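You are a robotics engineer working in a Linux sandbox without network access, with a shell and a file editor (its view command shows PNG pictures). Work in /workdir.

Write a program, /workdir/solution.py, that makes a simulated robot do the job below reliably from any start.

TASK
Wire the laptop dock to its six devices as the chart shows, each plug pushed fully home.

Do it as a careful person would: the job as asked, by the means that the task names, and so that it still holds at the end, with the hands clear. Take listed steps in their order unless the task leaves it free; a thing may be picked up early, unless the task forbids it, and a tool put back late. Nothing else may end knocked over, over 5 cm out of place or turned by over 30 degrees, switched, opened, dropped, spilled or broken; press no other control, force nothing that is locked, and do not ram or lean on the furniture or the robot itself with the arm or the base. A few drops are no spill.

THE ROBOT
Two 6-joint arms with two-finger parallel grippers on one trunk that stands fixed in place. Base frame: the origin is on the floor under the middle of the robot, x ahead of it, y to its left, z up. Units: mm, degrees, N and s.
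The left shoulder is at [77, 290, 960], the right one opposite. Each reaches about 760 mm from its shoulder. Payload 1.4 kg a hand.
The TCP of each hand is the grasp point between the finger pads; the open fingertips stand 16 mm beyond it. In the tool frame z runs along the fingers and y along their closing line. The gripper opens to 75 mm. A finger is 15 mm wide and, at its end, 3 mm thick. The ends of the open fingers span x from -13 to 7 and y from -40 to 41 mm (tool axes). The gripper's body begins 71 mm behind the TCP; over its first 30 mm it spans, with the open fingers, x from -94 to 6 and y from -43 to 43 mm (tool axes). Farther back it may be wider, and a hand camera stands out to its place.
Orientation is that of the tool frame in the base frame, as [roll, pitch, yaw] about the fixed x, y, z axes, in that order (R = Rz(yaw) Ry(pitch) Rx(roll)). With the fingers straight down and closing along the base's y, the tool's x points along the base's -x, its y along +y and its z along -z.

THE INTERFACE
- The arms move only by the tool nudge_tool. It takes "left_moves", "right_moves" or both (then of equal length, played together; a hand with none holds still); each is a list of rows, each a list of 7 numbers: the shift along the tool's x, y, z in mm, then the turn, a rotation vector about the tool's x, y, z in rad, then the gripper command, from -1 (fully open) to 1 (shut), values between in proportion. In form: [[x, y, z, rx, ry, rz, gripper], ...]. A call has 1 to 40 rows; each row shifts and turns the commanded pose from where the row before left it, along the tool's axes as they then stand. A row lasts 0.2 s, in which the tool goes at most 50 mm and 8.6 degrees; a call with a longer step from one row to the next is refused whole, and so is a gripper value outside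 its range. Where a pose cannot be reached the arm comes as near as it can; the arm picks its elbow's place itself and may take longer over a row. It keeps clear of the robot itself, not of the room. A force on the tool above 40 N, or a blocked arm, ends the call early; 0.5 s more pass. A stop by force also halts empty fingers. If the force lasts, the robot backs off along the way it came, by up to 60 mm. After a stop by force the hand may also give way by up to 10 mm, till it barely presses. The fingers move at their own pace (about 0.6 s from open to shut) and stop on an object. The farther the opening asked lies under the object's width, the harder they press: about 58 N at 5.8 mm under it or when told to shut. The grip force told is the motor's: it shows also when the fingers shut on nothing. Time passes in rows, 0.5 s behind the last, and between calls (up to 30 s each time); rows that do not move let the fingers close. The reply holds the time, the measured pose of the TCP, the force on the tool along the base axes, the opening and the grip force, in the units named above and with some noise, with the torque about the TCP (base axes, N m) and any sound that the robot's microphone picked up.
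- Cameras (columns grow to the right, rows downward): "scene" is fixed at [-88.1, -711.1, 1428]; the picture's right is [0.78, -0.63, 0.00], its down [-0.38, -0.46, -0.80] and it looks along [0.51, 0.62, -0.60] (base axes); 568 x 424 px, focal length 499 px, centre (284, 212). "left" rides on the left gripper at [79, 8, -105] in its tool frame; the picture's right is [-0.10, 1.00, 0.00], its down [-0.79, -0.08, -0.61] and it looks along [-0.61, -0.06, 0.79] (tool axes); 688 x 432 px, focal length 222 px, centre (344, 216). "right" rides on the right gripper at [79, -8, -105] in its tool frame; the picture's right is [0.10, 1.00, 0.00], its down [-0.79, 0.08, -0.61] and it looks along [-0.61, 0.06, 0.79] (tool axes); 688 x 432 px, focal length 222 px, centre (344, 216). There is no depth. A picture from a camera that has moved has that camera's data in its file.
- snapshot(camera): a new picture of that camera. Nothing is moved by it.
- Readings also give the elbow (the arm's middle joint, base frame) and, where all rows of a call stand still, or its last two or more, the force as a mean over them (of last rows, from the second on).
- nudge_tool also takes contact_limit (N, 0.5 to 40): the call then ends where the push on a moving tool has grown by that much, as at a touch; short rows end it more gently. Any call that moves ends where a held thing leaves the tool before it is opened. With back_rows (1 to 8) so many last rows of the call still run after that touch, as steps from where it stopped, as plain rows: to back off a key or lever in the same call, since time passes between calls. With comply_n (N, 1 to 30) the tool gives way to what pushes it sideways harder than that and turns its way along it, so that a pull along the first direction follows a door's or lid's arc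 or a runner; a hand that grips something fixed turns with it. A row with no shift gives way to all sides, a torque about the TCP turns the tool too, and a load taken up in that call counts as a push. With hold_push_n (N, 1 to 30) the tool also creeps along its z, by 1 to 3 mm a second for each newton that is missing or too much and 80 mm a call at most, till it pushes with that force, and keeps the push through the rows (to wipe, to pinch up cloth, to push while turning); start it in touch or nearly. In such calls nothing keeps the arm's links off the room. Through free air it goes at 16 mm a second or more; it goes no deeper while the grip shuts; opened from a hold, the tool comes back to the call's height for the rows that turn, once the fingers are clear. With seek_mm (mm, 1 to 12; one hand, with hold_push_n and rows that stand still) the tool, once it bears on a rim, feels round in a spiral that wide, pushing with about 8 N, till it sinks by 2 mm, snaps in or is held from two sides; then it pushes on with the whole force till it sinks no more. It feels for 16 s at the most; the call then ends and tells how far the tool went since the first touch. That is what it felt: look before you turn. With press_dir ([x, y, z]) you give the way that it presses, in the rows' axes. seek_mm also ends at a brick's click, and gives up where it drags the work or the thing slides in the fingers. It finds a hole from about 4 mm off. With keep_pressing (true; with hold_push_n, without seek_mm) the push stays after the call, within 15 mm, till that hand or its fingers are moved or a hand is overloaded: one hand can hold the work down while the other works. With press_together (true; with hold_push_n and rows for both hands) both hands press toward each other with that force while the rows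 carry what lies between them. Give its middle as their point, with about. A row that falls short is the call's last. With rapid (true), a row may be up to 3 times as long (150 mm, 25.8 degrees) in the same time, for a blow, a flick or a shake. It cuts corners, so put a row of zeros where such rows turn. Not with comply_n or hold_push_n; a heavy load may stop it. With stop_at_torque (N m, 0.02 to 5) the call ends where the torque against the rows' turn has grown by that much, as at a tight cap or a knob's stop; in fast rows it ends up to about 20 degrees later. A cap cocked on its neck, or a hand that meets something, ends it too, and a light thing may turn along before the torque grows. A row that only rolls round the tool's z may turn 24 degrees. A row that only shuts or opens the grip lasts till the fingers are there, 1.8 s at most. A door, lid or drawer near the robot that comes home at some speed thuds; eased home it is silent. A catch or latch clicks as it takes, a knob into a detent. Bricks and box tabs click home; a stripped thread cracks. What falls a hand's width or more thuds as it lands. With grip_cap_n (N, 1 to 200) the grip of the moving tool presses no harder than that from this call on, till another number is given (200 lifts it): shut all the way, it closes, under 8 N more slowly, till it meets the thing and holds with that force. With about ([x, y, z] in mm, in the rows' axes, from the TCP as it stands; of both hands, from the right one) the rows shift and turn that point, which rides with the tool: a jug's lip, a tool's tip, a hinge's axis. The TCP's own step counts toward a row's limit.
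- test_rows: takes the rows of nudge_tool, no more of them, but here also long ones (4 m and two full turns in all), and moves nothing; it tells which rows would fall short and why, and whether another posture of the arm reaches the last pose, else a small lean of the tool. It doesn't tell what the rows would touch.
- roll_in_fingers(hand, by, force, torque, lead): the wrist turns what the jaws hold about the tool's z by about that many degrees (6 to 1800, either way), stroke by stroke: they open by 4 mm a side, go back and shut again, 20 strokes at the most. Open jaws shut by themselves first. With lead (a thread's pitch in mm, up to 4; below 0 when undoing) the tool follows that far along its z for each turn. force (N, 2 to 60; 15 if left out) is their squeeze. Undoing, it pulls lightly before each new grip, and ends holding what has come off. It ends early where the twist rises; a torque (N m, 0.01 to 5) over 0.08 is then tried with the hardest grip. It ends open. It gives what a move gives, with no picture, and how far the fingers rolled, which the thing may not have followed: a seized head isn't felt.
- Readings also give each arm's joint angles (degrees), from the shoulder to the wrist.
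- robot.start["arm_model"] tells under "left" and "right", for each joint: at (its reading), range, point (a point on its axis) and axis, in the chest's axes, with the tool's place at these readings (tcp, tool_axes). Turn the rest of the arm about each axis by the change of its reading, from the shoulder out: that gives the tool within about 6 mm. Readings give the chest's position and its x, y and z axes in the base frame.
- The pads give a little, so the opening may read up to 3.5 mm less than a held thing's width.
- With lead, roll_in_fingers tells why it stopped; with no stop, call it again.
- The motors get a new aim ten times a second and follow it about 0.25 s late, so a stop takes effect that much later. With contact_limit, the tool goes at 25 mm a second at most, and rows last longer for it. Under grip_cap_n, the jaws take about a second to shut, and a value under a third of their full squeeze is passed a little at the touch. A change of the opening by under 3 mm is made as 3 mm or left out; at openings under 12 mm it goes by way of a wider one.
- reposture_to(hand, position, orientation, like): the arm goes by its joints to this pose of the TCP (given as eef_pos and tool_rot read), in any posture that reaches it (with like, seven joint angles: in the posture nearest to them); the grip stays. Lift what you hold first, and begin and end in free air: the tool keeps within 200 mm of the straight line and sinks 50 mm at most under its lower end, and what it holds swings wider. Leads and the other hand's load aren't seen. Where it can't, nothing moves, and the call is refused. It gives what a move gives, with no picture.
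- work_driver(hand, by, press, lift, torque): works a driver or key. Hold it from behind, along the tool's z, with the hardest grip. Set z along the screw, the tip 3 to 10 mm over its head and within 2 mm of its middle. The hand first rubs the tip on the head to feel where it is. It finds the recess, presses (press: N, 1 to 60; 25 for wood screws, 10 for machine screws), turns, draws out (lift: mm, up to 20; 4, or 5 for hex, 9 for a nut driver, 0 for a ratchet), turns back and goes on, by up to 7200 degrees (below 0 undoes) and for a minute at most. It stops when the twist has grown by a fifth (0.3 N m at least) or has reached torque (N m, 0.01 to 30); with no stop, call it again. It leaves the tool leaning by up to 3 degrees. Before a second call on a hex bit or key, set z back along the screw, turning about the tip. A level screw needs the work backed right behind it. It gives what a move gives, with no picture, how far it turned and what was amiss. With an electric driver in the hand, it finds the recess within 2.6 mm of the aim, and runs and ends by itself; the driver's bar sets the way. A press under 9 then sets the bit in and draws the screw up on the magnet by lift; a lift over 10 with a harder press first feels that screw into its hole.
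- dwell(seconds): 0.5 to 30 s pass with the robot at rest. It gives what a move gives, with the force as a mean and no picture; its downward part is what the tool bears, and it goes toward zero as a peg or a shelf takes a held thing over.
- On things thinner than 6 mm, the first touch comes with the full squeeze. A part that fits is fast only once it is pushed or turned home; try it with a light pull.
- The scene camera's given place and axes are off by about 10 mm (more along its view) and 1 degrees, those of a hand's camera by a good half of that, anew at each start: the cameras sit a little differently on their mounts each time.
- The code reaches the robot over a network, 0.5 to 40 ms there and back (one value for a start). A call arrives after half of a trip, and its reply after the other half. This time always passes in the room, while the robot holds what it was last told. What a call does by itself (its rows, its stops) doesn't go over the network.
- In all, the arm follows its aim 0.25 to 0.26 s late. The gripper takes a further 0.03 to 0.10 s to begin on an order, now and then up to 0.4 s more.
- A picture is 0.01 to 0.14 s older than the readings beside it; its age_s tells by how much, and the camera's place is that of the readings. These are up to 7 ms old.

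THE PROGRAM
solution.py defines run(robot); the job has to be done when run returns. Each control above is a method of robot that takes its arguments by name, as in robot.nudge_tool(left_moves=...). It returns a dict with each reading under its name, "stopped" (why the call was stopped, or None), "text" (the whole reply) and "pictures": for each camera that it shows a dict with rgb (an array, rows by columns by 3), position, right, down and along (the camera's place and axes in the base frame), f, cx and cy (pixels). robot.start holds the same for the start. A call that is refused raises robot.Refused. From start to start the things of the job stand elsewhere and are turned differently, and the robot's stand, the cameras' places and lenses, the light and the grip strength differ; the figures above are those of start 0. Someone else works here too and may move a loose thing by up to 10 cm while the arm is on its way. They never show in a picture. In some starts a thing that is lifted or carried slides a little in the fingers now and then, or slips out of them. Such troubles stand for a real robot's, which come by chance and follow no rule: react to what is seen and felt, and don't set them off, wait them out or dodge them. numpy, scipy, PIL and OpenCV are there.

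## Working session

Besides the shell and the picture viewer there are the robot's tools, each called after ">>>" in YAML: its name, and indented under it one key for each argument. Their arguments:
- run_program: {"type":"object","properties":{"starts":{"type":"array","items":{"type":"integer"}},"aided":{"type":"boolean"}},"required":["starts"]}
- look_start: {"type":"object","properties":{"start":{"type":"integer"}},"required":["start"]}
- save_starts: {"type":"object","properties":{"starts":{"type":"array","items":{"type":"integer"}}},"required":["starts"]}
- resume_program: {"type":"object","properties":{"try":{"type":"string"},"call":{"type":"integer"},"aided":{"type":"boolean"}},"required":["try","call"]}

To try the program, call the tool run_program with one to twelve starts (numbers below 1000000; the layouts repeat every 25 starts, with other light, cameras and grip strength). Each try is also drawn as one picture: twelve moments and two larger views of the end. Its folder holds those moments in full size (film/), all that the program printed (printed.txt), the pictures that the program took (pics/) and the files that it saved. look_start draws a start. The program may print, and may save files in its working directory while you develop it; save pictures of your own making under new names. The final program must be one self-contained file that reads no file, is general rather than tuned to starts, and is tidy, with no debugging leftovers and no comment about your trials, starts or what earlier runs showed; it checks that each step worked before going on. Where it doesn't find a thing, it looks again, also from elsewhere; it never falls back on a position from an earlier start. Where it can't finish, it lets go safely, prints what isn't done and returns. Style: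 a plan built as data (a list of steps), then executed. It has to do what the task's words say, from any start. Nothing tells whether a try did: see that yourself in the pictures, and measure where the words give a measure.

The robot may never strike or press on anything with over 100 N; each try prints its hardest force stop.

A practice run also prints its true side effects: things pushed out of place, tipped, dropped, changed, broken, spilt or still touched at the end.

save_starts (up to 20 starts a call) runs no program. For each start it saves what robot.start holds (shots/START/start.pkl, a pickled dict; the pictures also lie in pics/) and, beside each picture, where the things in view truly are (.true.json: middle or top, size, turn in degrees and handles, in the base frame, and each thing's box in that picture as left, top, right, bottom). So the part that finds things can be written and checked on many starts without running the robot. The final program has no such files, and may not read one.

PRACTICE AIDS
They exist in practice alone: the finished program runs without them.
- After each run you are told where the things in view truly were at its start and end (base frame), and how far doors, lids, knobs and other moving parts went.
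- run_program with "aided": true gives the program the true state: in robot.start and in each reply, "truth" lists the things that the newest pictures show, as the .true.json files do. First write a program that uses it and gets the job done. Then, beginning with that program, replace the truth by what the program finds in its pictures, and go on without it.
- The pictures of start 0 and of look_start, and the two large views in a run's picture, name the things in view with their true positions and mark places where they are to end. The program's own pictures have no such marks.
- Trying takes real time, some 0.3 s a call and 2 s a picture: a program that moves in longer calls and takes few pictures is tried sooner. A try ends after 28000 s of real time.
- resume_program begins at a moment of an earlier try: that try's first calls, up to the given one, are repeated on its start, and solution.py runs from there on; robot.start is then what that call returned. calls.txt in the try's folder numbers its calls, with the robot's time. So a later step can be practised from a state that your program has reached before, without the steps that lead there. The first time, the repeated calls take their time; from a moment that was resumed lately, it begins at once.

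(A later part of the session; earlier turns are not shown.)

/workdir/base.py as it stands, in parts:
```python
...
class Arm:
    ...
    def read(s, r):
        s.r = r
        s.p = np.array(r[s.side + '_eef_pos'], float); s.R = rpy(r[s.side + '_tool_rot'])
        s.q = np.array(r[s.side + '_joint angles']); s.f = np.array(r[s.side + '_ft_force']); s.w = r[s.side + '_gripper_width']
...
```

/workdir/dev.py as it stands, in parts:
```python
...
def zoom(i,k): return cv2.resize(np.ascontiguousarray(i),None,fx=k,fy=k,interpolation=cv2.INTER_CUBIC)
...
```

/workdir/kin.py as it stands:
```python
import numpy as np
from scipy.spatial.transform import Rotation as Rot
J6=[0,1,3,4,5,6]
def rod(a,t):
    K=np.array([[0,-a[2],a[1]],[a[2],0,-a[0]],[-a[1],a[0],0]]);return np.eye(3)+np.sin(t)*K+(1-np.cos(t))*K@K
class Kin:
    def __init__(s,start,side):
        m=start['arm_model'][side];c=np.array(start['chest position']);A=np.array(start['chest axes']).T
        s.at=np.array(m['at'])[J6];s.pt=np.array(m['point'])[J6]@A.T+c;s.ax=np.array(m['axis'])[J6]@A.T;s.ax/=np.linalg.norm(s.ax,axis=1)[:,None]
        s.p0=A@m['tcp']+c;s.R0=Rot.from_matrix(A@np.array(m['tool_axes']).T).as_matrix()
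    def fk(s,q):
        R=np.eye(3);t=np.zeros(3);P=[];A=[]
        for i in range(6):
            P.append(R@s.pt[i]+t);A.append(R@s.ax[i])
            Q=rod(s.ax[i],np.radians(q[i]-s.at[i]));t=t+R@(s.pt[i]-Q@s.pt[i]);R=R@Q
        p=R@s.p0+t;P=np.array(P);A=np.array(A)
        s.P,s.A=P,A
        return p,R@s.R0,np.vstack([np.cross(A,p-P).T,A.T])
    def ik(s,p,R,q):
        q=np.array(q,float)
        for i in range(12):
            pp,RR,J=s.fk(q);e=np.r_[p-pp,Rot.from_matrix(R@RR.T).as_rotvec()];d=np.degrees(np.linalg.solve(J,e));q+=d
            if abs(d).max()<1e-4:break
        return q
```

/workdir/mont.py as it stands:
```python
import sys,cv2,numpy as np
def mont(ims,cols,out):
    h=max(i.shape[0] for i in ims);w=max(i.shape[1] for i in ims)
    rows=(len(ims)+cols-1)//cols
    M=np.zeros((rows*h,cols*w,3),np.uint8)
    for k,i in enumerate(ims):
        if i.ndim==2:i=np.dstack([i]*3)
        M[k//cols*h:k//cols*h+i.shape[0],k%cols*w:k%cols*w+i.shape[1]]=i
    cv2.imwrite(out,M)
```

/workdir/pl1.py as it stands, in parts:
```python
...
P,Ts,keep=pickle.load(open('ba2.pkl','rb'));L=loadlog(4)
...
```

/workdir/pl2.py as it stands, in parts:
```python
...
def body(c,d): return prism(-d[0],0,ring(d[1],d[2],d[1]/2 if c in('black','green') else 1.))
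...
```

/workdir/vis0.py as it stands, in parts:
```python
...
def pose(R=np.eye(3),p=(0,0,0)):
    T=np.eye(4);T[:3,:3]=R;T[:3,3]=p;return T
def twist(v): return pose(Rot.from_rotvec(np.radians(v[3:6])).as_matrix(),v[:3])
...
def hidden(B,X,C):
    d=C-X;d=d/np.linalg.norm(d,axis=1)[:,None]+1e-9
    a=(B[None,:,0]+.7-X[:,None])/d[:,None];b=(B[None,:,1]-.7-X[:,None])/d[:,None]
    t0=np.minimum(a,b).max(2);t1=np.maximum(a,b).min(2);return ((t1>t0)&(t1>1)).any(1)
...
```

```bash
cd /workdir; cat > dl.py <<'E'
from pl1 import *
from kin import *
from scipy.optimize import least_squares
V,vs=pickle.load(open('fg.pkl','rb'));st=L[0][2];B=pose(p=[555.5,-80.5,740]);k=45/46
def un(T): return np.r_[T[:3,3],np.degrees(Rot.from_matrix(T[:3,:3]).as_rotvec())]
for side in ('left','right'):
    D=[];K=Kin(st,side)
    for n,(e,p,T) in enumerate(zip(E,pics,Ts)):
        if e[1]!=side or n==13: continue
        M=inv(inv(p.M)@twist(vs[0 if side=='left' else 1]));T=T.copy();T[:3,3]*=k;G=B@T@inv(M);r=e[3]
        q=np.array(r[side+'_joint angles'])[J6];q=K.ik(np.array(r[side+'_eef_pos']),Rot.from_euler('xyz',r[side+'_tool_rot'],degrees=True).as_matrix(),q);pp,R,J=K.fk(q)
        n2=K.A[1];A=np.array([np.cross(n2,[0,0,1]),n2,[0,0,1]]);D.append((q,G,A))
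        print(side[0],q,A@(G[:3,3]-pp),A@np.degrees(Rot.from_matrix(G[:3,:3]@R.T).as_rotvec()),'r',np.round(A@(pp-K.P[0])))
    for name,sg in dict(arm=[.001]*6+[3]*3+[.5,.5,2]+[8]*3+[2,5,2]+[.001]*3,base=[.001]*6+[3]*3+[.5,.5,2]+[8]*3+[2,5,2]+[1]*3,all=[1]*6+[3]*3+[.5,.5,2]+[8]*3+[2,5,2]+[.5]*3).items():
        def res(x):
            o=[]
            for q,G,A in D:
                pp,R,J=K.fk(q+x[:6]);T=pose(Rot.from_rotvec(np.radians(A.T@x[15:18])).as_matrix()@R,pp+A.T@x[12:15])@twist(x[6:12]);S=pose(p=K.P[0])
                o.append(un(inv(S@twist(np.r_[0,0,0,x[18:21]])@inv(S)@T)@G))
            return np.array(o)
        x=least_squares(lambda x:np.r_[(res(x)/[.7,.7,.7,.2,.2,.2]).ravel(),x/sg],np.zeros(21)).x;print(' ',name,np.sqrt((res(x)**2).mean(0)),x)
E
python3 dl.py
```

```text
l [  0.05  20.33 102.39  36.77  90.26   0.16] [-1.77 -0.8   0.17] [-0.5   0.24 -1.72] r [393.   1. -34.]
l [-0.05 33.08 94.02 23.2  90.04 -0.11] [-2.27 -0.41 -0.48] [-0.2   0.39 -1.78] r [476.   0. -68.]
l [ -0.65  41.05  88.84  21.88  80.05 -17.66] [-1.79  0.22 -0.13] [-0.19  0.22 -1.69] r [ 496.  -16. -102.]
l [11.72 37.3  95.43 13.2  91.51  2.68] [-2.75  2.4  -1.75] [-0.01  0.62 -1.68] r [499.   2. -95.]
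l [ 13.05  44.47  77.02  36.64 103.05  30.42] [-2.5   1.92 -1.07] [-0.55  0.78 -1.65] r [500.  16. -85.]
l [24.27 41.9  87.37 17.91 99.47 13.71] [-3.03  3.18 -2.97] [ 0.23  0.91 -1.51] r [518.  17. -96.]
l [ 22.25  51.61  56.19  52.52  84.45 -16.77] [-0.86  1.61 -1.24] [-0.2   0.26 -1.77] r [520.  -3. -54.]
l [ 35.19  50.05  70.11  27.44 104.86  22.71] [-3.07  3.25 -3.77] [ 0.22  1.19 -1.64] r [558.  26. -84.]
l [30.22 56.01 38.75 75.06 93.66 20.1 ] [-0.47  0.23 -1.09] [-0.38  0.67 -1.56] r [490.  -5. -16.]
l [ 17.45   9.23 116.71  26.65  99.23  15.54] [-2.84  0.93 -0.57] [-0.14  0.72 -1.5 ] r [369.  15. -26.]
l [33.78 46.43 56.7  76.48 89.78 33.69] [ 0.03  1.49 -0.06] [-0.7   0.57 -1.14] r [429. -25. -15.]
  arm [0.64 1.45 1.1  0.17 0.14 0.22] [-0.    0.    0.    0.   -0.   -0.   -1.37  0.38 -2.9   0.15 -0.12  1.54 -1.93  0.83 -4.33 -0.71  0.66 -0.17  0.   -0.    0.  ]
  base [0.55 1.1  0.88 0.2  0.12 0.2 ] [-0.    0.    0.    0.   -0.   -0.   -1.23  0.04 -2.28  0.24 -0.19  1.47 -1.86 -5.52 -1.78 -0.92  0.51 -0.95  0.38  0.13  0.76]
  all [0.33 0.78 0.26 0.08 0.1  0.11] [-0.53  0.92  0.83  0.72 -1.04 -0.33 -1.99  0.5  -0.89 -0.    0.14  1.17  5.16 -2.58  3.88 -0.26 -1.42 -0.52  0.23 -0.78  0.13]
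r [ -8.79  11.49 115.    34.26  87.54  -8.42] [-1.02 -4.5   5.61] [-0.71 -5.07  0.66] r [343.   1. -39.]
r [ -9.46  19.83 120.87   3.73  88.51  -1.95] [-3.66 -1.5  10.98] [-0.7  -4.91  0.84] r [415.   3. -83.]
r [-12.77  26.51 113.03  13.8   74.61 -28.87] [-1.79 -3.1   8.74] [-0.64 -5.01  0.71] r [ 416.   24. -102.]
r [  5.33  29.07 103.07  27.82 105.6   37.24] [-2.38  0.83  7.49] [-0.74 -4.49  0.73] r [420. -19. -87.]
r [ 18.37  28.89 106.17  12.3  105.07  22.51] [-3.92  4.05 10.44] [-0.97 -4.47  0.54] r [458. -27. -82.]
r [ 18.39  36.82  82.41  40.55  86.55 -10.35] [-1.44  2.73  6.14] [-0.86 -4.7   0.61] r [464.   2. -56.]
r [ 29.46  40.88  86.46  23.78 109.74  31.91] [-2.55  7.49  8.58] [-1.06 -4.2   0.61] r [506. -34. -87.]
r [30.3  52.66 43.91 73.39 95.23 30.26] [1.07 6.92 3.05] [-0.93 -4.37  0.61] r [485.   7. -12.]
r [ 18.75   4.88 120.82  26.08  99.99  16.87] [-2.27  3.19  8.6 ] [-0.88 -4.69  0.63] r [353. -16. -22.]
  arm [1.33 2.84 2.9  0.14 0.12 0.09] [ 0.    0.   -0.   -0.    0.   -0.    1.39 -0.91 -7.23  0.34 -0.31 -0.38  2.62  1.8   2.32 -0.35 -4.46  0.5  -0.    0.    0.  ]
  base [1.02 1.98 2.41 0.08 0.1  0.08] [  0.    -0.    -0.    -0.     0.    -0.    -1.12  -1.24  -8.98   0.13  -0.13  -0.16   0.7  -14.83  -2.72   0.04  -4.26  -1.83  -0.73  -0.44   2.39]
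  all [0.49 1.76 0.86 0.12 0.09 0.13] [  1.72  -0.31   0.85  -4.5    0.62  -0.16   2.82  -1.6   -4.58   0.12  -0.24  -0.16 -11.35 -11.76   1.42   0.42  -0.47  -1.43  -0.45  -0.13   0.43]
```

```bash
cd /workdir; python3 - <<'E'
s=open('dl.py').read()
i=s.index("        print(side[0]");j=s.index("    for name,sg")
s=s[:i]+'''    for name,sg in dict(js=[1,1,1,3,3,3]+[.001]*6+[20]*3+[.001]*6,jst=[1,1,1,3,3,3]+[1.5]*3+[.4]*3+[20]*3+[.001]*6,jsts=[1,1,1,3,3,3]+[1.5]*3+[.4]*3+[20]*3+[.001]*3+[.5]*3).items():
        def res(x):
            o=[]
            for q,G,A in D:
                pp,R,J=K.fk(q);c=pp-R[:,2]*120;lv=np.array([np.cross(K.A[j],c-K.P[j])[2] for j in range(6)])/400
                pp,R,J=K.fk(q+x[:6]+np.r_[0,x[18:21]*lv[1:4],0,0]);T=pose(R,pp+x[12:15])@twist(x[6:12])
                o.append(un(inv(T)@G))
            return np.array(o)
        x=least_squares(lambda x:np.r_[(res(x)/[.7,.7,.7,.2,.2,.2]).ravel(),x/sg],np.zeros(21)).x;print(' ',name,np.sqrt((res(x)**2).mean(0)),x)
'''
open('dl2.py','w').write(s)
E
python3 dl2.py
```

```text
  js [0.65 0.97 0.69 0.2  0.13 0.13] [-0.32  0.25  1.12 -0.81 -0.99 -1.71  0.   -0.   -0.   -0.   -0.    0.    1.53 -0.14  5.77  0.   -0.    0.   -0.   -0.   -0.  ]
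  jst [0.6  0.88 0.57 0.19 0.11 0.14] [-0.37  0.42  1.08 -0.62 -1.18 -1.68  0.06 -0.49  0.07 -0.13 -0.38  0.06  2.47  0.27  7.18 -0.    0.    0.   -0.   -0.   -0.  ]
  jsts [0.52 0.85 0.49 0.19 0.07 0.13] [-0.37 -0.44  0.9  -0.46 -1.16 -1.69 -0.16 -0.46  0.21 -0.13 -0.28  0.06  2.64  0.08  5.02 -0.    0.   -0.   -0.49 -0.43 -0.29]
  js [0.78 1.19 0.56 0.18 0.22 0.13] [  0.55  -0.77   1.69  -5.52   0.68  -0.51   0.    -0.    -0.     0.    -0.     0.   -15.89  -3.05   3.88   0.     0.     0.    -0.    -0.     0.  ]
  jst [0.53 0.92 0.4  0.17 0.13 0.14] [  0.57  -0.47   1.76  -5.46   0.31  -0.45   0.94  -0.18   0.15   0.34  -0.56   0.   -13.9   -3.92   7.17   0.     0.    -0.    -0.    -0.     0.  ]
  jsts [0.4  0.8  0.2  0.14 0.06 0.13] [  0.54  -1.68   1.66  -5.09   0.45  -0.48   0.76  -0.17  -0.16   0.2   -0.44   0.   -13.34  -3.12   3.84  -0.    -0.    -0.    -0.79  -0.19   0.08]
```

```bash
mkdir -p /workdir/src && cd /workdir && cat > src/a_geometry.py <<'E'
"""Wires the laptop dock to its six devices.

Lengths are in mm and angles in degrees. Poses are 4 x 4 matrices in the board's frame: the origin lies on the
table under the middle of the dock's front, x points into the devices, y to the left and z up. A plug's frame has
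its origin where the nose leaves the body, x along the nose and z up.
"""
from collections import namedtuple

import cv2
import numpy as np
from numpy.linalg import inv, norm
from scipy.spatial.transform import Rotation

# ---------------------------------------------------------------------------------------------- the things

Device = namedtuple("Device", "y width depth height colour")
DEVICES = {
    "power supply": Device(355.0, 68.0, 104.0, 54.0, (45, 45, 45)),
    "router": Device(272.0, 80.0, 83.0, 49.0, (225, 222, 208)),
    "backup drive": Device(184.8, 77.5, 110.0, 49.3, (52, 74, 140)),
    "dock": Device(0.0, 276.0, 114.5, 50.0, (82, 85, 88)),
    "card reader": Device(-185.0, 70.0, 70.0, 49.0, (175, 175, 172)),
    "screen": Device(-269.7, 83.0, 93.0, 49.0, (52, 54, 57)),
    "speaker": Device(-354.0, 70.0, 75.0, 56.0, (160, 45, 45)),
}
PLANK = np.array([(0, -402, 0), (130, 402, 16.4)])
SOLIDS = np.array([[(0, d.y - d.width / 2, 0), (d.depth, d.y + d.width / 2, d.height)] for d in DEVICES.values()]
                  + [PLANK, [(54, -103, 46), (98, 103, 59)], [(48, -352, 78), (70, -188, 190)]], float)
SOCKET_Z, BEZEL_X, BEZEL_SIZE = 29.5, -0.3, (26.7, 18.7)
WOOD, TABLE, BEZEL = np.array([(75, 55, 30), (130, 130, 115), (108, 106, 98)], float)

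# The wiring chart, with each lead's plug body (length, width, height), nose length, socket hole and colouring.
Lead = namedtuple("Lead", "dock_y device body nose hole round tone")
LEADS = {
    "black": Lead(112.5, "power supply", (27.0, 11.0, 11.0), 9.0, (6.4, 6.4), True, (-0.5, -0.5, -0.4)),
    "yellow": Lead(67.5, "router", (24.0, 13.6, 11.8), 13.0, (13.1, 9.3), False, (0.5, 0.3, -0.8)),
    "blue": Lead(22.5, "backup drive", (24.0, 15.8, 8.8), 10.0, (13.5, 5.9), False, (-0.6, -0.2, 0.8)),
    "white": Lead(-22.5, "card reader", (23.0, 11.8, 7.8), 7.0, (10.0, 3.9), False, (0.35, 0.35, 0.5)),
    "red": Lead(-67.5, "screen", (26.0, 20.6, 10.6), 10.0, (15.2, 5.8), False, (0.8, -0.5, -0.3)),
    "green": Lead(-112.5, "speaker", (23.5, 10.0, 10.0), 14.0, (4.3, 4.3), True, (-0.7, 1.0, -0.35)),
}
DARK = (-0.33, -0.33, -0.33)


def socket_y(colour, end):
    return LEADS[colour].dock_y if end == "dock" else DEVICES[end].y


def socket_pose(colour, end):
    """The pose of a plug that is fully home."""
    return pose(at=(BEZEL_X, socket_y(colour, end), SOCKET_Z))


# ---------------------------------------------------------------------------------------------- geometry

def pose(turn=None, at=(0, 0, 0)):
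    T = np.eye(4)
    T[:3, 3] = at
    if turn is not None:
        T[:3, :3] = turn
    return T


def placed(at, heading=0.0, pitch=0.0, roll=0.0):
    return pose(Rotation.from_euler("xyz", (roll, pitch, heading), degrees=True).as_matrix(), at)


def heading_of(T):
    return np.degrees(np.arctan2(T[1, 0], T[0, 0]))


def wrap(angle):
    return (angle + 180) % 360 - 180


def twist(v):
    """The pose for a shift v[:3] and a rotation vector v[3:]."""
    return pose(cv2.Rodrigues(np.radians(np.asarray(v[3:], float)))[0], v[:3])


def untwist(T):
    return np.r_[T[:3, 3], Rotation.from_matrix(T[:3, :3]).as_rotvec(degrees=True)]


def carry(T, points):
    return np.asarray(points, float) @ T[:3, :3].T + T[:3, 3]


def carry_many(T, twists, points):
    """The points as T @ twist(v) places them, for each v of the twists."""
    turns = Rotation.from_rotvec(twists[:, 3:], degrees=True).as_matrix()
    return carry(T, points @ turns.transpose(0, 2, 1) + twists[:, None, :3])


def shifted(T, by):
    return pose(at=by) @ T


def spread(*sigmas):
    return np.diag(np.square(np.array(sigmas, float)))


def section(width, height, is_round):
    """The corners (y, z) of a round or a rounded cross-section."""
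    if is_round:
        a = np.arange(20) * np.pi / 10
        return np.c_[np.cos(a), np.sin(a)] * width / 2
    a = (np.arange(4)[:, None] + (0, 0.5, 1)).ravel() * np.pi / 2
    corners = np.repeat([(1, 1), (-1, 1), (-1, -1), (1, -1)], 3, axis=0) * (width / 2 - 1, height / 2 - 1)
    return corners + np.c_[np.cos(a), np.sin(a)]


def prism(x0, x1, corners):
    return np.vstack([np.c_[np.full(len(corners), x), corners] for x in (x0, x1)])


def grid(*axes):
    return np.stack(np.meshgrid(*axes, indexing="ij"), -1).reshape(-1, len(axes)).astype(float)


# ---------------------------------------------------------------------------------------------- edge models

class Edges(namedtuple("Edges", "points tangents tones weights")):
    """Points on edges. Seen along its tangent, an edge has more of its tone on the left than on the right."""

    @staticmethod
    def line(a, b, tone, step, weight=1.0):
        a, b = np.array(a, float), np.array(b, float)
        n = max(1, round(norm(b - a) / step))
        points = a + (b - a) * ((np.arange(n) + 0.5) / n)[:, None]
        return Edges(points, np.tile((b - a) / norm(b - a), (n, 1)), np.tile(tone, (n, 1)), np.full(n, weight))

    @staticmethod
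    def join(parts):
        return Edges(*map(np.concatenate, zip(*parts)))

    def only(self, keep):
        return Edges(*(column[keep] for column in self))

    def carried(self, T):
        return self._replace(points=carry(T, self.points), tangents=self.tangents @ T[:3, :3].T)


def contrast(inner, outer):
    step = np.subtract(inner, outer)
    return step / norm(step)


def board_edges():
    """The edges of the plank, the devices and the sockets, and the normal of the face that each belongs to."""
    fronts = [Edges.line((0, PLANK[1, 1], 0), (0, PLANK[0, 1], 0), contrast(WOOD, TABLE), 6, 0.5)]
    tops = []
    for d in DEVICES.values():
        left, right, low, top = d.y + d.width / 2, d.y - d.width / 2, PLANK[1, 2], d.height
        lit, shaded = np.array(d.colour, float), np.array(d.colour) * 0.56
        rim = contrast(lit, (100, 95, 80))
        fronts += [Edges.line((0, left - 2, low), (0, right + 2, low), contrast(shaded, WOOD), 6),
                   Edges.line((0, right + 2, top), (0, left - 2, top), contrast(shaded, lit), 6, 0.3)]
        tops += [Edges.line((d.depth - 3, left, top), (3, left, top), rim, 6, 0.4),
                 Edges.line((3, right, top), (d.depth - 3, right, top), rim, 6, 0.4),
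                 Edges.line((d.depth, right + 2, top), (d.depth, left - 2, top), rim, 6, 0.3)]
    for colour, lead in LEADS.items():
        for end in ("dock", lead.device):
            centre, face = socket_pose(colour, end)[:3, 3], np.array(DEVICES[end].colour) * 0.56
            frames = [(lead.hole, lead.round, contrast((35, 35, 33), BEZEL), 2.5)]
            if norm(BEZEL - face) > 50:
                frames.append((BEZEL_SIZE, False, contrast(BEZEL, face), 3))
            for size, is_round, tone, step in frames:
                if is_round:
                    ring = prism(0, 0, section(*size, True))[:20] + centre
                    sides = [(ring[i + 1], ring[i]) for i in range(0, 19, 2)]
                else:
                    ring = np.array([(0, 1, 1), (0, 1, -1), (0, -1, -1), (0, -1, 1)]) * (0, *size) / 2 + centre
                    sides = [(a + (b - a) / norm(b - a), b - (b - a) / norm(b - a))
                             for a, b in zip(ring, np.roll(ring, -1, 0))]
                fronts += [Edges.line(a, b, tone, step) for a, b in sides]
    fronts, tops = Edges.join(fronts), Edges.join(tops)
    return Edges.join([fronts, tops]), np.repeat([(-1, 0, 0), (0, 0, 1)], [len(fronts[0]), len(tops[0])], axis=0)


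def board_patches():
    """Points scattered over the board's faces and the table before it, with their colours."""
    rng = np.random.default_rng(0)
    faces = [(PLANK[0], (0, *PLANK[1, 1:]), 400, WOOD), ((-22, -420, 0), (-3, 420, 0), 300, TABLE)]
    for d in DEVICES.values():
        left, right = d.y + d.width / 2, d.y - d.width / 2
        faces += [((0, right, PLANK[1, 2]), (0, left, d.height), 1.2 * d.width, np.array(d.colour) * 0.56),
                  ((0, right, d.height), (50, left, d.height), 0.6 * d.width, d.colour)]
    points = np.vstack([rng.uniform(low, high, (int(n), 3)) for low, high, n, _ in faces])
    colours = np.vstack([np.tile(colour, (int(n), 1)) for _, _, n, colour in faces]).astype(float)
    sockets = [socket_y(colour, end) for colour, lead in LEADS.items() for end in ("dock", lead.device)]
    colours[(points[:, 0] == 0) & (abs(points[:, 1:2] - sockets).min(1) < BEZEL_SIZE[0] / 2)
            & (abs(points[:, 2] - SOCKET_Z) < BEZEL_SIZE[1] / 2)] = BEZEL
    return points, colours


def finger_edges(opening):
    """The outline that the fingers show to their own camera, in the tool's frame."""
    corners = np.array([(5.2, 20.8, -42.9), (5.2, 7.46, -11.05), (5.1, 2.65, 16.36), (4.6, 0, 16.0),
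                        (-8.0, -0.04, 15.26), (-37.5, 1.24, -19.0)]) + (0, opening / 2, 0)
    lines = []
    for chain in (corners, corners[::-1] * (1, -1, 1)):
        for a, b in zip(chain, chain[1:]):
            lines.append(Edges.line(b + 0.1 * (a - b), a + 0.1 * (b - a), DARK, 2))
    return Edges.join(lines)


def behind_solids(points, eye):
    rays = (eye - points) / norm(eye - points, axis=1)[:, None] + 1e-9
    a = (SOLIDS[:, 0] + 0.7 - points[:, None]) / rays[:, None]
    b = (SOLIDS[:, 1] - 0.7 - points[:, None]) / rays[:, None]
    enter, leave = np.minimum(a, b).max(2), np.maximum(a, b).min(2)
    return ((leave > enter) & (leave > 1)).any(1)


BOARD_EDGES, BOARD_FACES = board_edges()
PATCH_POINTS, PATCH_COLOURS = board_patches()


E
cat > src/b_view.py <<'E'
# ---------------------------------------------------------------------------------------------- pictures

Fit = namedtuple("Fit", "twist cov share count")


def search(score, cov, tries=200, rounds=8):
    """The twist with the best score under a prior of this covariance (cross-entropy method)."""
    rng = np.random.default_rng(0)
    mean, root, info = np.zeros(6), np.linalg.cholesky(cov), inv(cov)
    for _ in range(rounds):
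        twists = mean + rng.standard_normal((tries, 6)) @ root.T
        twists[0] = mean
        scores = score(twists)
        best = twists[np.argsort(0.002 * ((twists @ info) * twists).sum(1) - scores)[:tries // 8]]
        root = np.linalg.cholesky(0.7 * (best - mean).T @ (best - mean) / len(best) + 0.1 * root @ root.T)
        mean = best.mean(0)
    return mean, scores.max()


def hues(colours):
    root = np.sqrt(colours)
    return np.stack([root.mean(-1), 1.5 * (root[..., 0] - root[..., 1]), 1.5 * (root[..., 2] - root[..., 1])], -1)


class View:
    """A picture of a hand's camera. mount is the camera in the tool's frame, camera the same in the board's."""

    def __init__(self, picture, mount, opening):
        self.image = cv2.GaussianBlur(np.asarray(picture["rgb"], np.float32), (0, 0), 0.6)
        self.image *= 120 / np.percentile(self.image[::4, ::4, 1], 70)
        self.f, self.centre = picture["f"], np.array([picture["cx"], picture["cy"]]) - 0.5
        self.mount, self.opening, self.camera, self.located = mount, opening, None, False
        self.hidden = np.ones(self.image.shape[:2], np.uint8)
        self.hidden[3:-3, 3:-3] = 0
        self.hide(inv(mount), grid((26, -94), (-52, 52), (-56, -100)))
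        finger = np.array([(6, -0.7, 17.5), (-9, -0.7, 17), (6, 4, 17.5), (-9, 4, 17), (-72, 0, -55), (-72, 20, -55),
                           (14, -0.7, -55), (14, 30, -55), (6, 35, -66)]) + (0, opening / 2, 0)
        for side in (1, -1):
            self.hide(inv(mount), finger * (1, side, 1))

    def pixels(self, points):
        return points[..., :2] / np.maximum(points[..., 2:], 1) * self.f + self.centre

    def hide(self, T, corners):
        hull = cv2.convexHull(np.rint(self.pixels(carry(T, corners))).astype(np.int32))
        cv2.fillConvexPoly(self.hidden, hull, 1)

    def free(self, pixels):
        x, y = np.moveaxis(np.clip(pixels + 0.5, 0, np.array(self.hidden.shape[::-1]) - 1).astype(int), -1, 0)
        return self.hidden[y, x] == 0

    def sample(self, pixels, image=None):
        flat = pixels.reshape(-1, pixels.shape[-2], 2).astype(np.float32)
        values = cv2.remap(self.image if image is None else image, flat[..., 0], flat[..., 1], cv2.INTER_LINEAR,
                           borderMode=cv2.BORDER_REPLICATE)
        return values.reshape(*pixels.shape[:-1], -1)

    def project(self, T, edges):
        """The edges' pixels, their directions there and the normals that point away from their tone."""
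        at = self.pixels(carry(T, edges.points))
        along = self.pixels(carry(T, edges.points + 0.2 * edges.tangents)) - at
        along /= norm(along, axis=1)[:, None] + 1e-9
        return at, along, along[:, ::-1] * (-1, 1)

    def measure(self, T, edges, reach):
        """For each edge point: its normal, where along it the picture has that edge, and how clearly."""
        at, along, normal = self.project(T, edges)
        steps = np.arange(-reach - 1, reach + 1.01, 0.5)
        across = at[:, None] + normal[:, None] * steps[:, None]
        profile = sum(self.sample(across + k * along[:, None]) for k in (-1, 0, 1)) / 3
        slope, steps = ((profile[:, :-2] - profile[:, 2:]) * edges.tones[:, None]).sum(2), steps[1:-1]
        inner = slope[:, 1:-1]
        peaks = (inner >= slope[:, 2:]) & (inner > slope[:, :-2]) & (inner > 0)
        scores = peaks * np.sqrt(abs(inner)) * np.exp(-(steps[1:-1] / reach) ** 2)
        rows, best = np.arange(len(at)), scores.argmax(1) + 1
        a, b, c = (slope[rows, best + k] for k in (-1, 0, 1))
        found = scores.max(1) > 0
        offset = found * (steps[best] + 0.25 * (a - c) / np.minimum(a - 2 * b + c, -1e-6))
        return normal, (normal * at).sum(1) + offset, found * np.clip((b - 2) / 8, 0, 1)

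    def fit(self, T, edges, cov, start=np.zeros(6), reaches=(3, 2, 1.5)):
        """The twist that lays edges, given in the frame T (in the camera's), on those of the picture."""
        v, info = np.array(start, float), inv(cov)
        for reach in reaches:
            normal, target, clear = self.measure(T @ twist(v), edges, reach)
            for _ in range(4):
                trials = v + 0.01 * np.eye(7, 6, -1)
                misses = (self.pixels(carry_many(T, trials, edges.points)) * normal).sum(2) - target
                miss, slopes = misses[0], (misses[1:] - misses[0]) / 0.01
                weighted = slopes * (2 * clear * edges.weights / (1 + (miss / (0.3 * reach)) ** 2) ** 2)
                cov = inv(weighted @ slopes.T + info)
                v -= cov @ (weighted @ miss + info @ v)
        hits = edges.weights * (clear > 0.2) * (abs(miss) < 0.8)
        return Fit(v, cov, hits.sum() / edges.weights.sum(), hits.sum())

    def search_outline(self, T, edges, cov, **effort):
        """A coarse twist for an outline of one tone."""
        normal = self.project(T, edges)[2]
        image = cv2.GaussianBlur(self.image @ np.float32(edges.tones[0]), (0, 0), 1.0)

        def score(twists):
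            at = self.pixels(carry_many(T, twists, edges.points))
            return np.tanh((self.sample(at - 2 * normal, image) - self.sample(at + 2 * normal, image)) / 25).mean((1, 2))
        return search(score, cov, **effort)

    def search_board(self, to_camera, cov, blur, **effort):
        """A coarse twist of the board about the camera, from the colours of its faces."""
        points = carry(to_camera, PATCH_POINTS)
        seen = ((points[:, 2] > 30) & (abs(self.pixels(points) - self.centre) < 1.15 * self.centre).all(1)
                & ~behind_solids(PATCH_POINTS, inv(to_camera)[:3, 3]))
        if seen.sum() < 150:
            return np.zeros(6), 0.0
        keep = np.flatnonzero(seen)[::1 + seen.sum() // 900]
        points, wanted = points[keep], hues(PATCH_COLOURS[keep])
        image = hues(cv2.GaussianBlur(self.image, (0, 0), blur)).astype(np.float32)

        def score(twists):
            at = self.pixels(carry_many(pose(), twists, points))
            free = self.free(at)[..., None]
            count = free.sum(1, keepdims=True) + 1e-6
            a, b = ((c - (c * free).sum(1, keepdims=True) / count) * free for c in (self.sample(at, image), wanted))
            likeness = (a * b).sum((1, 2)) / np.sqrt((a * a).sum((1, 2)) * (b * b).sum((1, 2)) + 1e-6)
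            return likeness * np.minimum(1, count.ravel() / (0.4 * len(points)))
        return search(score, cov, **effort)

    def fit_board(self, to_camera, cov, start=np.zeros(6), reaches=(3, 2, 1.5)):
        """The exact twist of the board about the camera; None if too little of the board is in sight."""
        now = twist(start) @ to_camera
        eye, points = inv(now)[:3, 3], carry(now, BOARD_EDGES.points)
        facing = ((eye - BOARD_EDGES.points) * BOARD_FACES).sum(1) / norm(points, axis=1)
        seen = ((points[:, 2] > 30) & (facing > 0.12) & self.free(self.pixels(points))
                & ~behind_solids(BOARD_EDGES.points, eye))
        if seen.sum() < 60:
            return None
        size = np.clip(self.f / norm(points, axis=1) * np.sqrt(abs(facing)), 0, 1)
        edges = BOARD_EDGES._replace(weights=BOARD_EDGES.weights * size).only(seen).carried(to_camera)
        return self.fit(pose(), edges, cov, start, reaches)

    def plug_outline(self, T, colour):
        """The visible outline of a plug's body at the pose T (in the camera's frame), in the plug's frame."""
        lead = LEADS[colour]
        length = lead.body[0]
        corners = prism(-length, 0, section(*lead.body[1:], lead.round))
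        ring = corners[cv2.convexHull(self.pixels(carry(T, corners)).astype(np.float32), returnPoints=False)[::-1, 0]]
        edges = Edges.join([Edges.line(a, b, lead.tone, 1.2, min(1.0, norm(b - a) / 1.2))
                            for a, b in zip(ring, np.roll(ring, -1, 0))])
        at = self.pixels(carry(T, edges.points))
        boot = cv2.convexHull(self.pixels(carry(T, prism(-length - 25, -length, section(7, 7, True)))).astype(np.float32))
        off_boot = np.array([cv2.pointPolygonTest(boot, (float(x), float(y)), True) < -1.5 for x, y in at])
        return edges.only(off_boot & self.free(at))


E
cat > src/c_arm.py <<'E'
# ---------------------------------------------------------------------------------------------- the arms

JOINTS = [0, 1, 3, 4, 5, 6]
FRICTION = np.array([0.25, 0.8, 0.6, 0.4, 0.45, 0.3])  # how far each joint trails its aim
FULL_OPENING = 75.0
# The spread of an arm's errors: joint zeros, place of the base, seat of the camera, sag of three joints.
ERROR_SPREAD = spread(1, 1, 1.5, 3, 2.5, 2.5, 15, 15, 15, 1, 1, 1, 0.4, 0.4, 0.4, 0.6, 0.4, 0.4)
BOARD_GUESS, BOARD_SPREAD = (540, -40, 740), (60, 80, 5)  # x, y and heading of a board within the arms' reach


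class Stuck(Exception):
    """A step didn't work."""


class Arm:
    """An arm and its camera. It learns how far it lies off its readings from each picture that shows the board."""

    def __init__(self, robot, side):
        self.robot, self.side, self.sign = robot, side, 1 if side == "left" else -1
        model = robot.start["arm_model"][side]
        chest = pose(np.array(robot.start["chest axes"]).T, robot.start["chest position"])
        self.rest, self.limits = np.array(model["at"])[JOINTS], np.array(model["range"])[JOINTS]
        self.pivots = carry(chest, model["point"])[JOINTS]
        self.axes = np.array(model["axis"])[JOINTS] @ chest[:3, :3].T
        self.axes /= norm(self.axes, axis=1)[:, None]
        self.rest_tool = chest @ pose(Rotation.from_matrix(np.array(model["tool_axes"]).T).as_matrix(), model["tcp"])
        self.to_board, self.errors, self.doubt = inv(pose(at=BOARD_GUESS)), np.zeros(18), ERROR_SPREAD.copy()
        self.local, self.local_q = pose(), self.rest
        self.read(robot.start)
        self.aim, self.grip, self.bias = self.q.copy(), -1.0, np.zeros(6)
        picture = robot.start["pictures"][side]
        axes = Rotation.from_matrix(np.array([picture[k] for k in ("right", "down", "along")]).T).as_matrix()
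        self.mount = inv(self.forward(self.q)[0]) @ pose(axes, picture["position"])

    # -- kinematics

    def forward(self, q):
        """The tool in the robot's base frame and its Jacobian, per degree."""
        T, pivots, axes = pose(), np.empty((6, 3)), np.empty((6, 3))
        for i, angle in enumerate(np.radians(q - self.rest)):
            pivots[i], axes[i] = carry(T, self.pivots[i]), T[:3, :3] @ self.axes[i]
            turn = cv2.Rodrigues(self.axes[i] * angle)[0]
            T = T @ pose(turn, self.pivots[i] - turn @ self.pivots[i])
        T = T @ self.rest_tool
        return T, np.vstack([np.radians(np.cross(axes, T[:3, 3] - pivots).T), axes.T])

    def model(self, q, errors):
        """The tool in the board's frame for these readings, and its Jacobian in that frame."""
        T, J = self.forward(q)
        lever = (J[2] - np.radians(120) * np.cross(J[3:].T, T[:3, 2])[:, 2]) / np.radians(400)
        T, J = self.forward(q + errors[:6] + lever * np.r_[0, errors[15:], 0, 0])
        turn = self.to_board[:3, :3]
        return self.to_board @ shifted(T, errors[6:9]) @ twist(errors[9:15]), np.vstack([turn @ J[:3], turn @ J[3:]])

    def placing(self, q):
        T, J = self.model(q, self.errors)
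        return (T @ self.local if abs(q - self.local_q).max() < 12 else T), J

    @staticmethod
    def invert(place, goal, q):
        for _ in range(25):
            T, J = place(q)
            miss = np.r_[goal[:3, 3] - T[:3, 3], untwist(goal @ inv(T))[3:]]
            if abs(miss).max() < 0.01:
                return q
            step = np.linalg.solve(J.T @ J + 1e-4 * np.eye(6), J.T @ miss)
            q = q + step * min(1, 25 / abs(step).max())
        return None

    def solve(self, goal, near=None):
        """The readings at which the tool is at the goal; None if it is out of reach."""
        q = self.invert(self.placing, goal, self.q if near is None else near)
        if q is None or q[2] < 14 or (q < self.limits[:, 0] + 3).any() or (q > self.limits[:, 1] - 3).any():
            return None
        return q

    @property
    def tool(self):
        return self.placing(self.q)[0]

    def read(self, reply):
        rough = np.array(reply[self.side + "_joint angles"])[JOINTS]
        turn = Rotation.from_euler("xyz", reply[self.side + "_tool_rot"], degrees=True).as_matrix()
        T, J = self.forward(rough)
        miss = np.r_[reply[self.side + "_eef_pos"] - T[:3, 3], untwist(pose(turn) @ inv(T))[3:]]
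        weighted = J.T / np.array([0.1, 0.1, 0.1, 0.05, 0.05, 0.05]) ** 2
        self.q = rough + np.linalg.solve(weighted @ J + np.eye(6) / 0.06 ** 2, weighted @ miss)
        self.opening = reply[self.side + "_gripper_width"]
        self.force = self.to_board[:3, :3] @ reply[self.side + "_ft_force"]
        self.reply = reply

    # -- motion

    def set_opening(self, opening):
        self.grip = float(np.clip(1 - 2 * opening / FULL_OPENING, -1, 1))

    def play(self, aims, **options):
        """Runs through joint aims, one a row. Returns why it stopped early, or None."""
        for first in range(0, len(aims), 40):
            rows, last = [], self.forward(self.aim)[0]
            for aim in aims[first:first + 40]:
                T = self.forward(aim)[0]
                step = untwist(inv(last) @ T)
                rows.append([*map(float, step[:3]), *map(float, np.radians(step[3:])), self.grip])
                last = T
            self.read(self.robot.nudge_tool(**{self.side + "_moves": rows}, **options))
            self.aim = aim
            if self.reply["stopped"]:
                self.aim = self.q.copy()
                return self.reply["stopped"]
        return None

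    def route(self, goals, speed, q=None):
        """Joint readings along straight lines through the goals; None if a point is out of reach."""
        q = self.q if q is None else q
        route, here = [], self.placing(q)[0]
        for goal in goals:
            shift, turn = goal[:3, 3] - here[:3, 3], untwist(goal @ inv(here))[3:]
            count = int(max(norm(shift) / speed, norm(turn) / 7)) + 1
            for part in np.arange(1, count + 1) / count:
                q = self.solve(pose(twist(np.r_[0, 0, 0, part * turn])[:3, :3] @ here[:3, :3],
                                    here[:3, 3] + part * shift), q)
                if q is None:
                    return None
                route.append(q)
            here = goal
        return route

    def move(self, *goals, speed=30, settle=0):
        """Moves through the goals. To settle, it ends with a dying shake that frees the joints of their friction."""
        route = self.route(goals, speed)
        if route is None:
            raise Stuck("out of the %s arm's reach" % self.side)
        aims = [q + self.bias + FRICTION * np.clip((q - before) / 0.3, -1, 1) for before, q in zip([self.q] + route, route)]
        if settle:
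            sizes = np.linspace(1.9, 0.7, settle) * (-1) ** np.arange(settle)
            aims = aims[:-1] + [route[-1] + self.bias + FRICTION * SHAKE * size for size in sizes]
            aims.append(route[-1] + self.bias)
        stopped = self.play(aims)
        if stopped:
            raise Stuck(stopped)
        if settle:
            self.bias += 0.4 * np.clip(route[-1] - self.q, -0.5, 0.5)

    def open_to(self, opening, **options):
        self.set_opening(opening)
        self.play([self.aim] * 2, **options)

    # -- sight

    def snapshot(self):
        view = View(self.robot.snapshot(camera=self.side)["pictures"][self.side], self.mount, self.opening)
        view.camera = self.tool @ self.mount
        return view

    def calibrate(self, view):
        """Finds how the camera sits on the hand from the outline of the open fingers."""
        to_camera, edges = inv(self.mount), finger_edges(view.opening)
        cov = spread(6, 4, 6, 0.4, 0.4, 0.4)
        start, _ = view.search_outline(to_camera, edges, cov, tries=600, rounds=12)
        fit = view.fit(to_camera, edges, cov, start, (4, 3, 2, 1.5))
        if fit.share < 0.6:
            return False
        self.mount = inv(to_camera @ twist(fit.twist))
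        return True

    def locate(self, view, learn=True, loose=1.0):
        """Finds the camera's pose from the board in its picture, and learns the arm's errors from that."""
        camera = self.model(self.q, self.errors)[0] @ self.mount
        slopes = np.array([untwist(inv(self.model(self.q, self.errors + 0.01 * unit)[0] @ self.mount) @ camera)
                           for unit in np.eye(18)]).T / 0.01
        cov = slopes @ self.doubt @ slopes.T + spread(0.8, 0.8, 0.8, 0.25, 0.25, 0.25) * loose ** 2
        to_camera, unsure = inv(camera), np.sqrt(np.trace(cov[3:, 3:]) + np.trace(cov[:3, :3]) / 10)
        fit = None if unsure > 1.5 else view.fit_board(to_camera, cov, untwist(inv(view.camera) @ camera), (4, 3, 2, 1.5))
        if fit is None or fit.share < 0.6:
            effort = dict(blur=3, tries=1500, rounds=12) if unsure > 10 else dict(blur=1.5)
            start, likeness = view.search_board(to_camera, 2 * cov, **effort)
            if likeness > 0.5:
                second = view.fit_board(to_camera, cov, start, (6, 4, 3, 2, 1.5))
                if second is not None and (fit is None or second.count > fit.count):
                    fit = second
        view.fit_of_board = fit
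        if fit is None or fit.share < 0.45 or fit.count < 25:
            return False
        view.camera, view.located = camera @ inv(twist(fit.twist)), True
        if learn:
            gain = self.doubt @ slopes.T @ inv(cov)
            self.errors = self.errors + gain @ fit.twist
            self.doubt = self.doubt - gain @ (cov - fit.cov) @ gain.T + 2e-4 * ERROR_SPREAD
            self.local = inv(self.model(self.q, self.errors)[0]) @ view.camera @ inv(self.mount)
            self.local_q = self.q
        return True

    def look(self, **options):
        view = self.snapshot()
        self.locate(view, **options)
        return view

    def find_board(self, view):
        """Finds the board anywhere before the robot and makes it the arm's frame."""
        self.errors, self.doubt, self.local = np.zeros(18), ERROR_SPREAD.copy(), pose()
        self.doubt[[6, 7, 0], [6, 7, 0]] += np.square(BOARD_SPREAD)
        if not self.locate(view):
            return False
        self.to_board = view.camera @ inv(self.forward(self.q)[0] @ self.mount)
        seen = view.camera
        self.errors, self.doubt, self.local = np.zeros(18), ERROR_SPREAD.copy(), pose()
        tool, read = seen @ inv(self.mount), self.forward(self.q)[0]
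        self.to_board = placed((0, 0, 0), wrap(heading_of(tool) - heading_of(read)))
        self.to_board[:3, 3] = np.r_[(tool[:3, 3] - carry(self.to_board, read[:3, 3]))[:2], -BOARD_GUESS[2]]
        self.doubt[[6, 7, 0], [6, 7, 0]] *= 3
        return self.locate(view)


SHAKE = np.array([1, 1, -1, 1, 1, 1])


E
cat > build.py <<'E'
import sys,glob
src=''.join(open(f).read() for f in sorted(glob.glob('/workdir/src/*.py')))
open('/workdir/core.py','w').write(src.rstrip()+'\n')
open('/workdir/solution.py','w').write(src.rstrip()+'\n'+''.join('\n\n'+open(f).read() for f in sys.argv[1:]))
E
cat > t1.py <<'E'
from dev import *
from core import *
import time,sys
class Rb: pass
def overlay(view,items,k=2):
    I=zoom(np.clip(view.image[...,::-1]*1.2,0,255).astype(np.uint8),k)
    for X,c in items:
        X=X[X[:,2]>20]
        for u in (view.pixels(X)+.5)*k-.5:
            if 0<=u[0]<I.shape[1]-1 and 0<=u[1]<I.shape[0]-1: I[int(u[1]+.5),int(u[0]+.5)]=c
    return I[::-1,::-1].copy()
if __name__=='__main__':
  V,vs=pickle.load(open('fg.pkl','rb'))
  for i in range(25):
    r=Rb();r.start=pickle.load(open(f'shots/{i}/start.pkl','rb'));o=[]
    for j,side in enumerate(('left','right')):
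        A=Arm(r,side);M0=A.mount;t=time.time();ok=A.calibrate(View(r.start['pictures'][side],A.mount,A.opening));d=untwist(M0@inv(A.mount))-vs[2*i+j]
        v=View(r.start['pictures'][side],A.mount,A.opening);v.camera=A.tool@A.mount;f=A.find_board(v);B=inv(A.to_board);fit=v.fit_of_board
        o.append('%s %.1f %s B(%.0f %.0f %.1f) %s %.1fs'%(ok,norm(d[:3]),f,B[0,3],B[1,3],heading_of(B),fit and '%.2f/%.0f'%(fit.share,fit.count),time.time()-t))
    print(i,' | '.join(o))
E
python3 build.py; python3 t1.py
```

```text
0 False 6.3 True B(559 -77 0.7) 0.91/97 3.4s | False 8.4 True B(560 -93 -1.0) 0.83/117 3.3s
1 False 5.9 True B(509 -75 1.5) 0.92/139 3.2s | False 3.8 True B(502 -81 0.5) 0.95/140 3.3s
2 False 10.8 True B(553 -21 1.1) 0.90/99 3.3s | False 7.4 True B(559 -35 -1.7) 0.92/89 3.3s
3 False 9.1 True B(538 -186 -2.3) 0.94/107 3.3s | False 12.5 True B(546 -190 -1.8) 0.98/120 3.2s
4 False 16.4 False B(540 -40 0.0) 0.20/15 1.6s | False 8.8 False B(540 -40 0.0) 0.38/47 1.6s
5 False 13.4 True B(442 -122 -1.9) 0.93/176 3.3s | False 3.8 True B(456 -128 1.9) 0.92/217 3.3s
6 False 6.2 True B(494 -135 -1.0) 0.84/106 3.2s | False 9.6 True B(510 -138 -2.8) 0.91/129 3.4s
7 False 6.6 True B(521 -55 6.8) 0.94/119 3.4s | False 7.8 True B(507 -75 -0.5) 0.89/141 3.4s
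8 False 5.9 True B(451 -82 -0.7) 0.90/151 3.3s | False 10.5 True B(461 -91 1.8) 0.86/192 3.3s
9 False 12.0 True B(443 -89 -0.2) 0.87/128 3.7s | False 1.8 True B(453 -79 1.6) 0.91/185 3.7s
10 False 14.0 True B(571 5 -1.6) 0.86/39 3.4s | False 11.1 True B(566 21 -0.0) 0.91/70 3.1s
11 False 4.9 True B(458 28 0.7) 0.90/192 3.2s | False 7.6 True B(496 -10 -5.3) 0.75/112 3.3s
12 False 7.0 True B(449 -33 -0.5) 0.82/145 3.1s | False 12.3 True B(449 -44 -3.8) 0.91/158 3.3s
13 False 6.4 True B(510 28 2.2) 0.85/126 3.3s | False 5.6 True B(502 27 0.7) 0.88/100 3.3s
14 False 5.3 True B(560 23 1.1) 0.94/112 3.3s | False 2.5 True B(555 20 -0.1) 0.93/112 3.3s
15 False 4.7 True B(451 15 -1.5) 0.92/146 3.2s | False 4.7 True B(448 16 0.0) 0.83/118 3.2s
16 False 7.0 True B(466 -25 0.8) 0.91/135 3.3s | False 9.0 True B(459 -41 -1.2) 0.81/114 3.2s
17 False 4.5 True B(553 -32 0.9) 0.96/100 3.2s | False 5.6 False B(540 -40 0.0) None 1.6s
18 False 12.0 True B(466 -129 0.4) 0.84/120 3.2s | False 10.5 True B(442 -120 1.7) 0.85/210 3.2s
19 False 4.9 True B(445 -143 -1.4) 0.87/130 3.2s | False 3.8 True B(463 -147 -6.3) 0.91/214 3.2s
20 False 9.0 True B(504 -176 -1.6) 0.89/111 3.1s | False 5.3 True B(503 -185 -1.3) 0.94/160 3.3s
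21 False 7.3 True B(447 -31 -2.2) 0.90/179 3.4s | False 12.1 True B(562 -63 -7.0) 0.63/95 3.4s
22 False 4.9 True B(465 -62 4.6) 0.83/139 3.2s | False 9.7 True B(455 -78 1.8) 0.82/166 3.3s
23 False 9.6 True B(543 -204 -2.3) 0.82/38 3.1s | False 5.1 True B(545 -164 2.8) 0.86/119 3.2s
24 False 6.9 True B(510 -127 1.5) 0.87/104 3.1s | False 9.1 True B(490 -140 0.9) 0.91/188 3.2s
```

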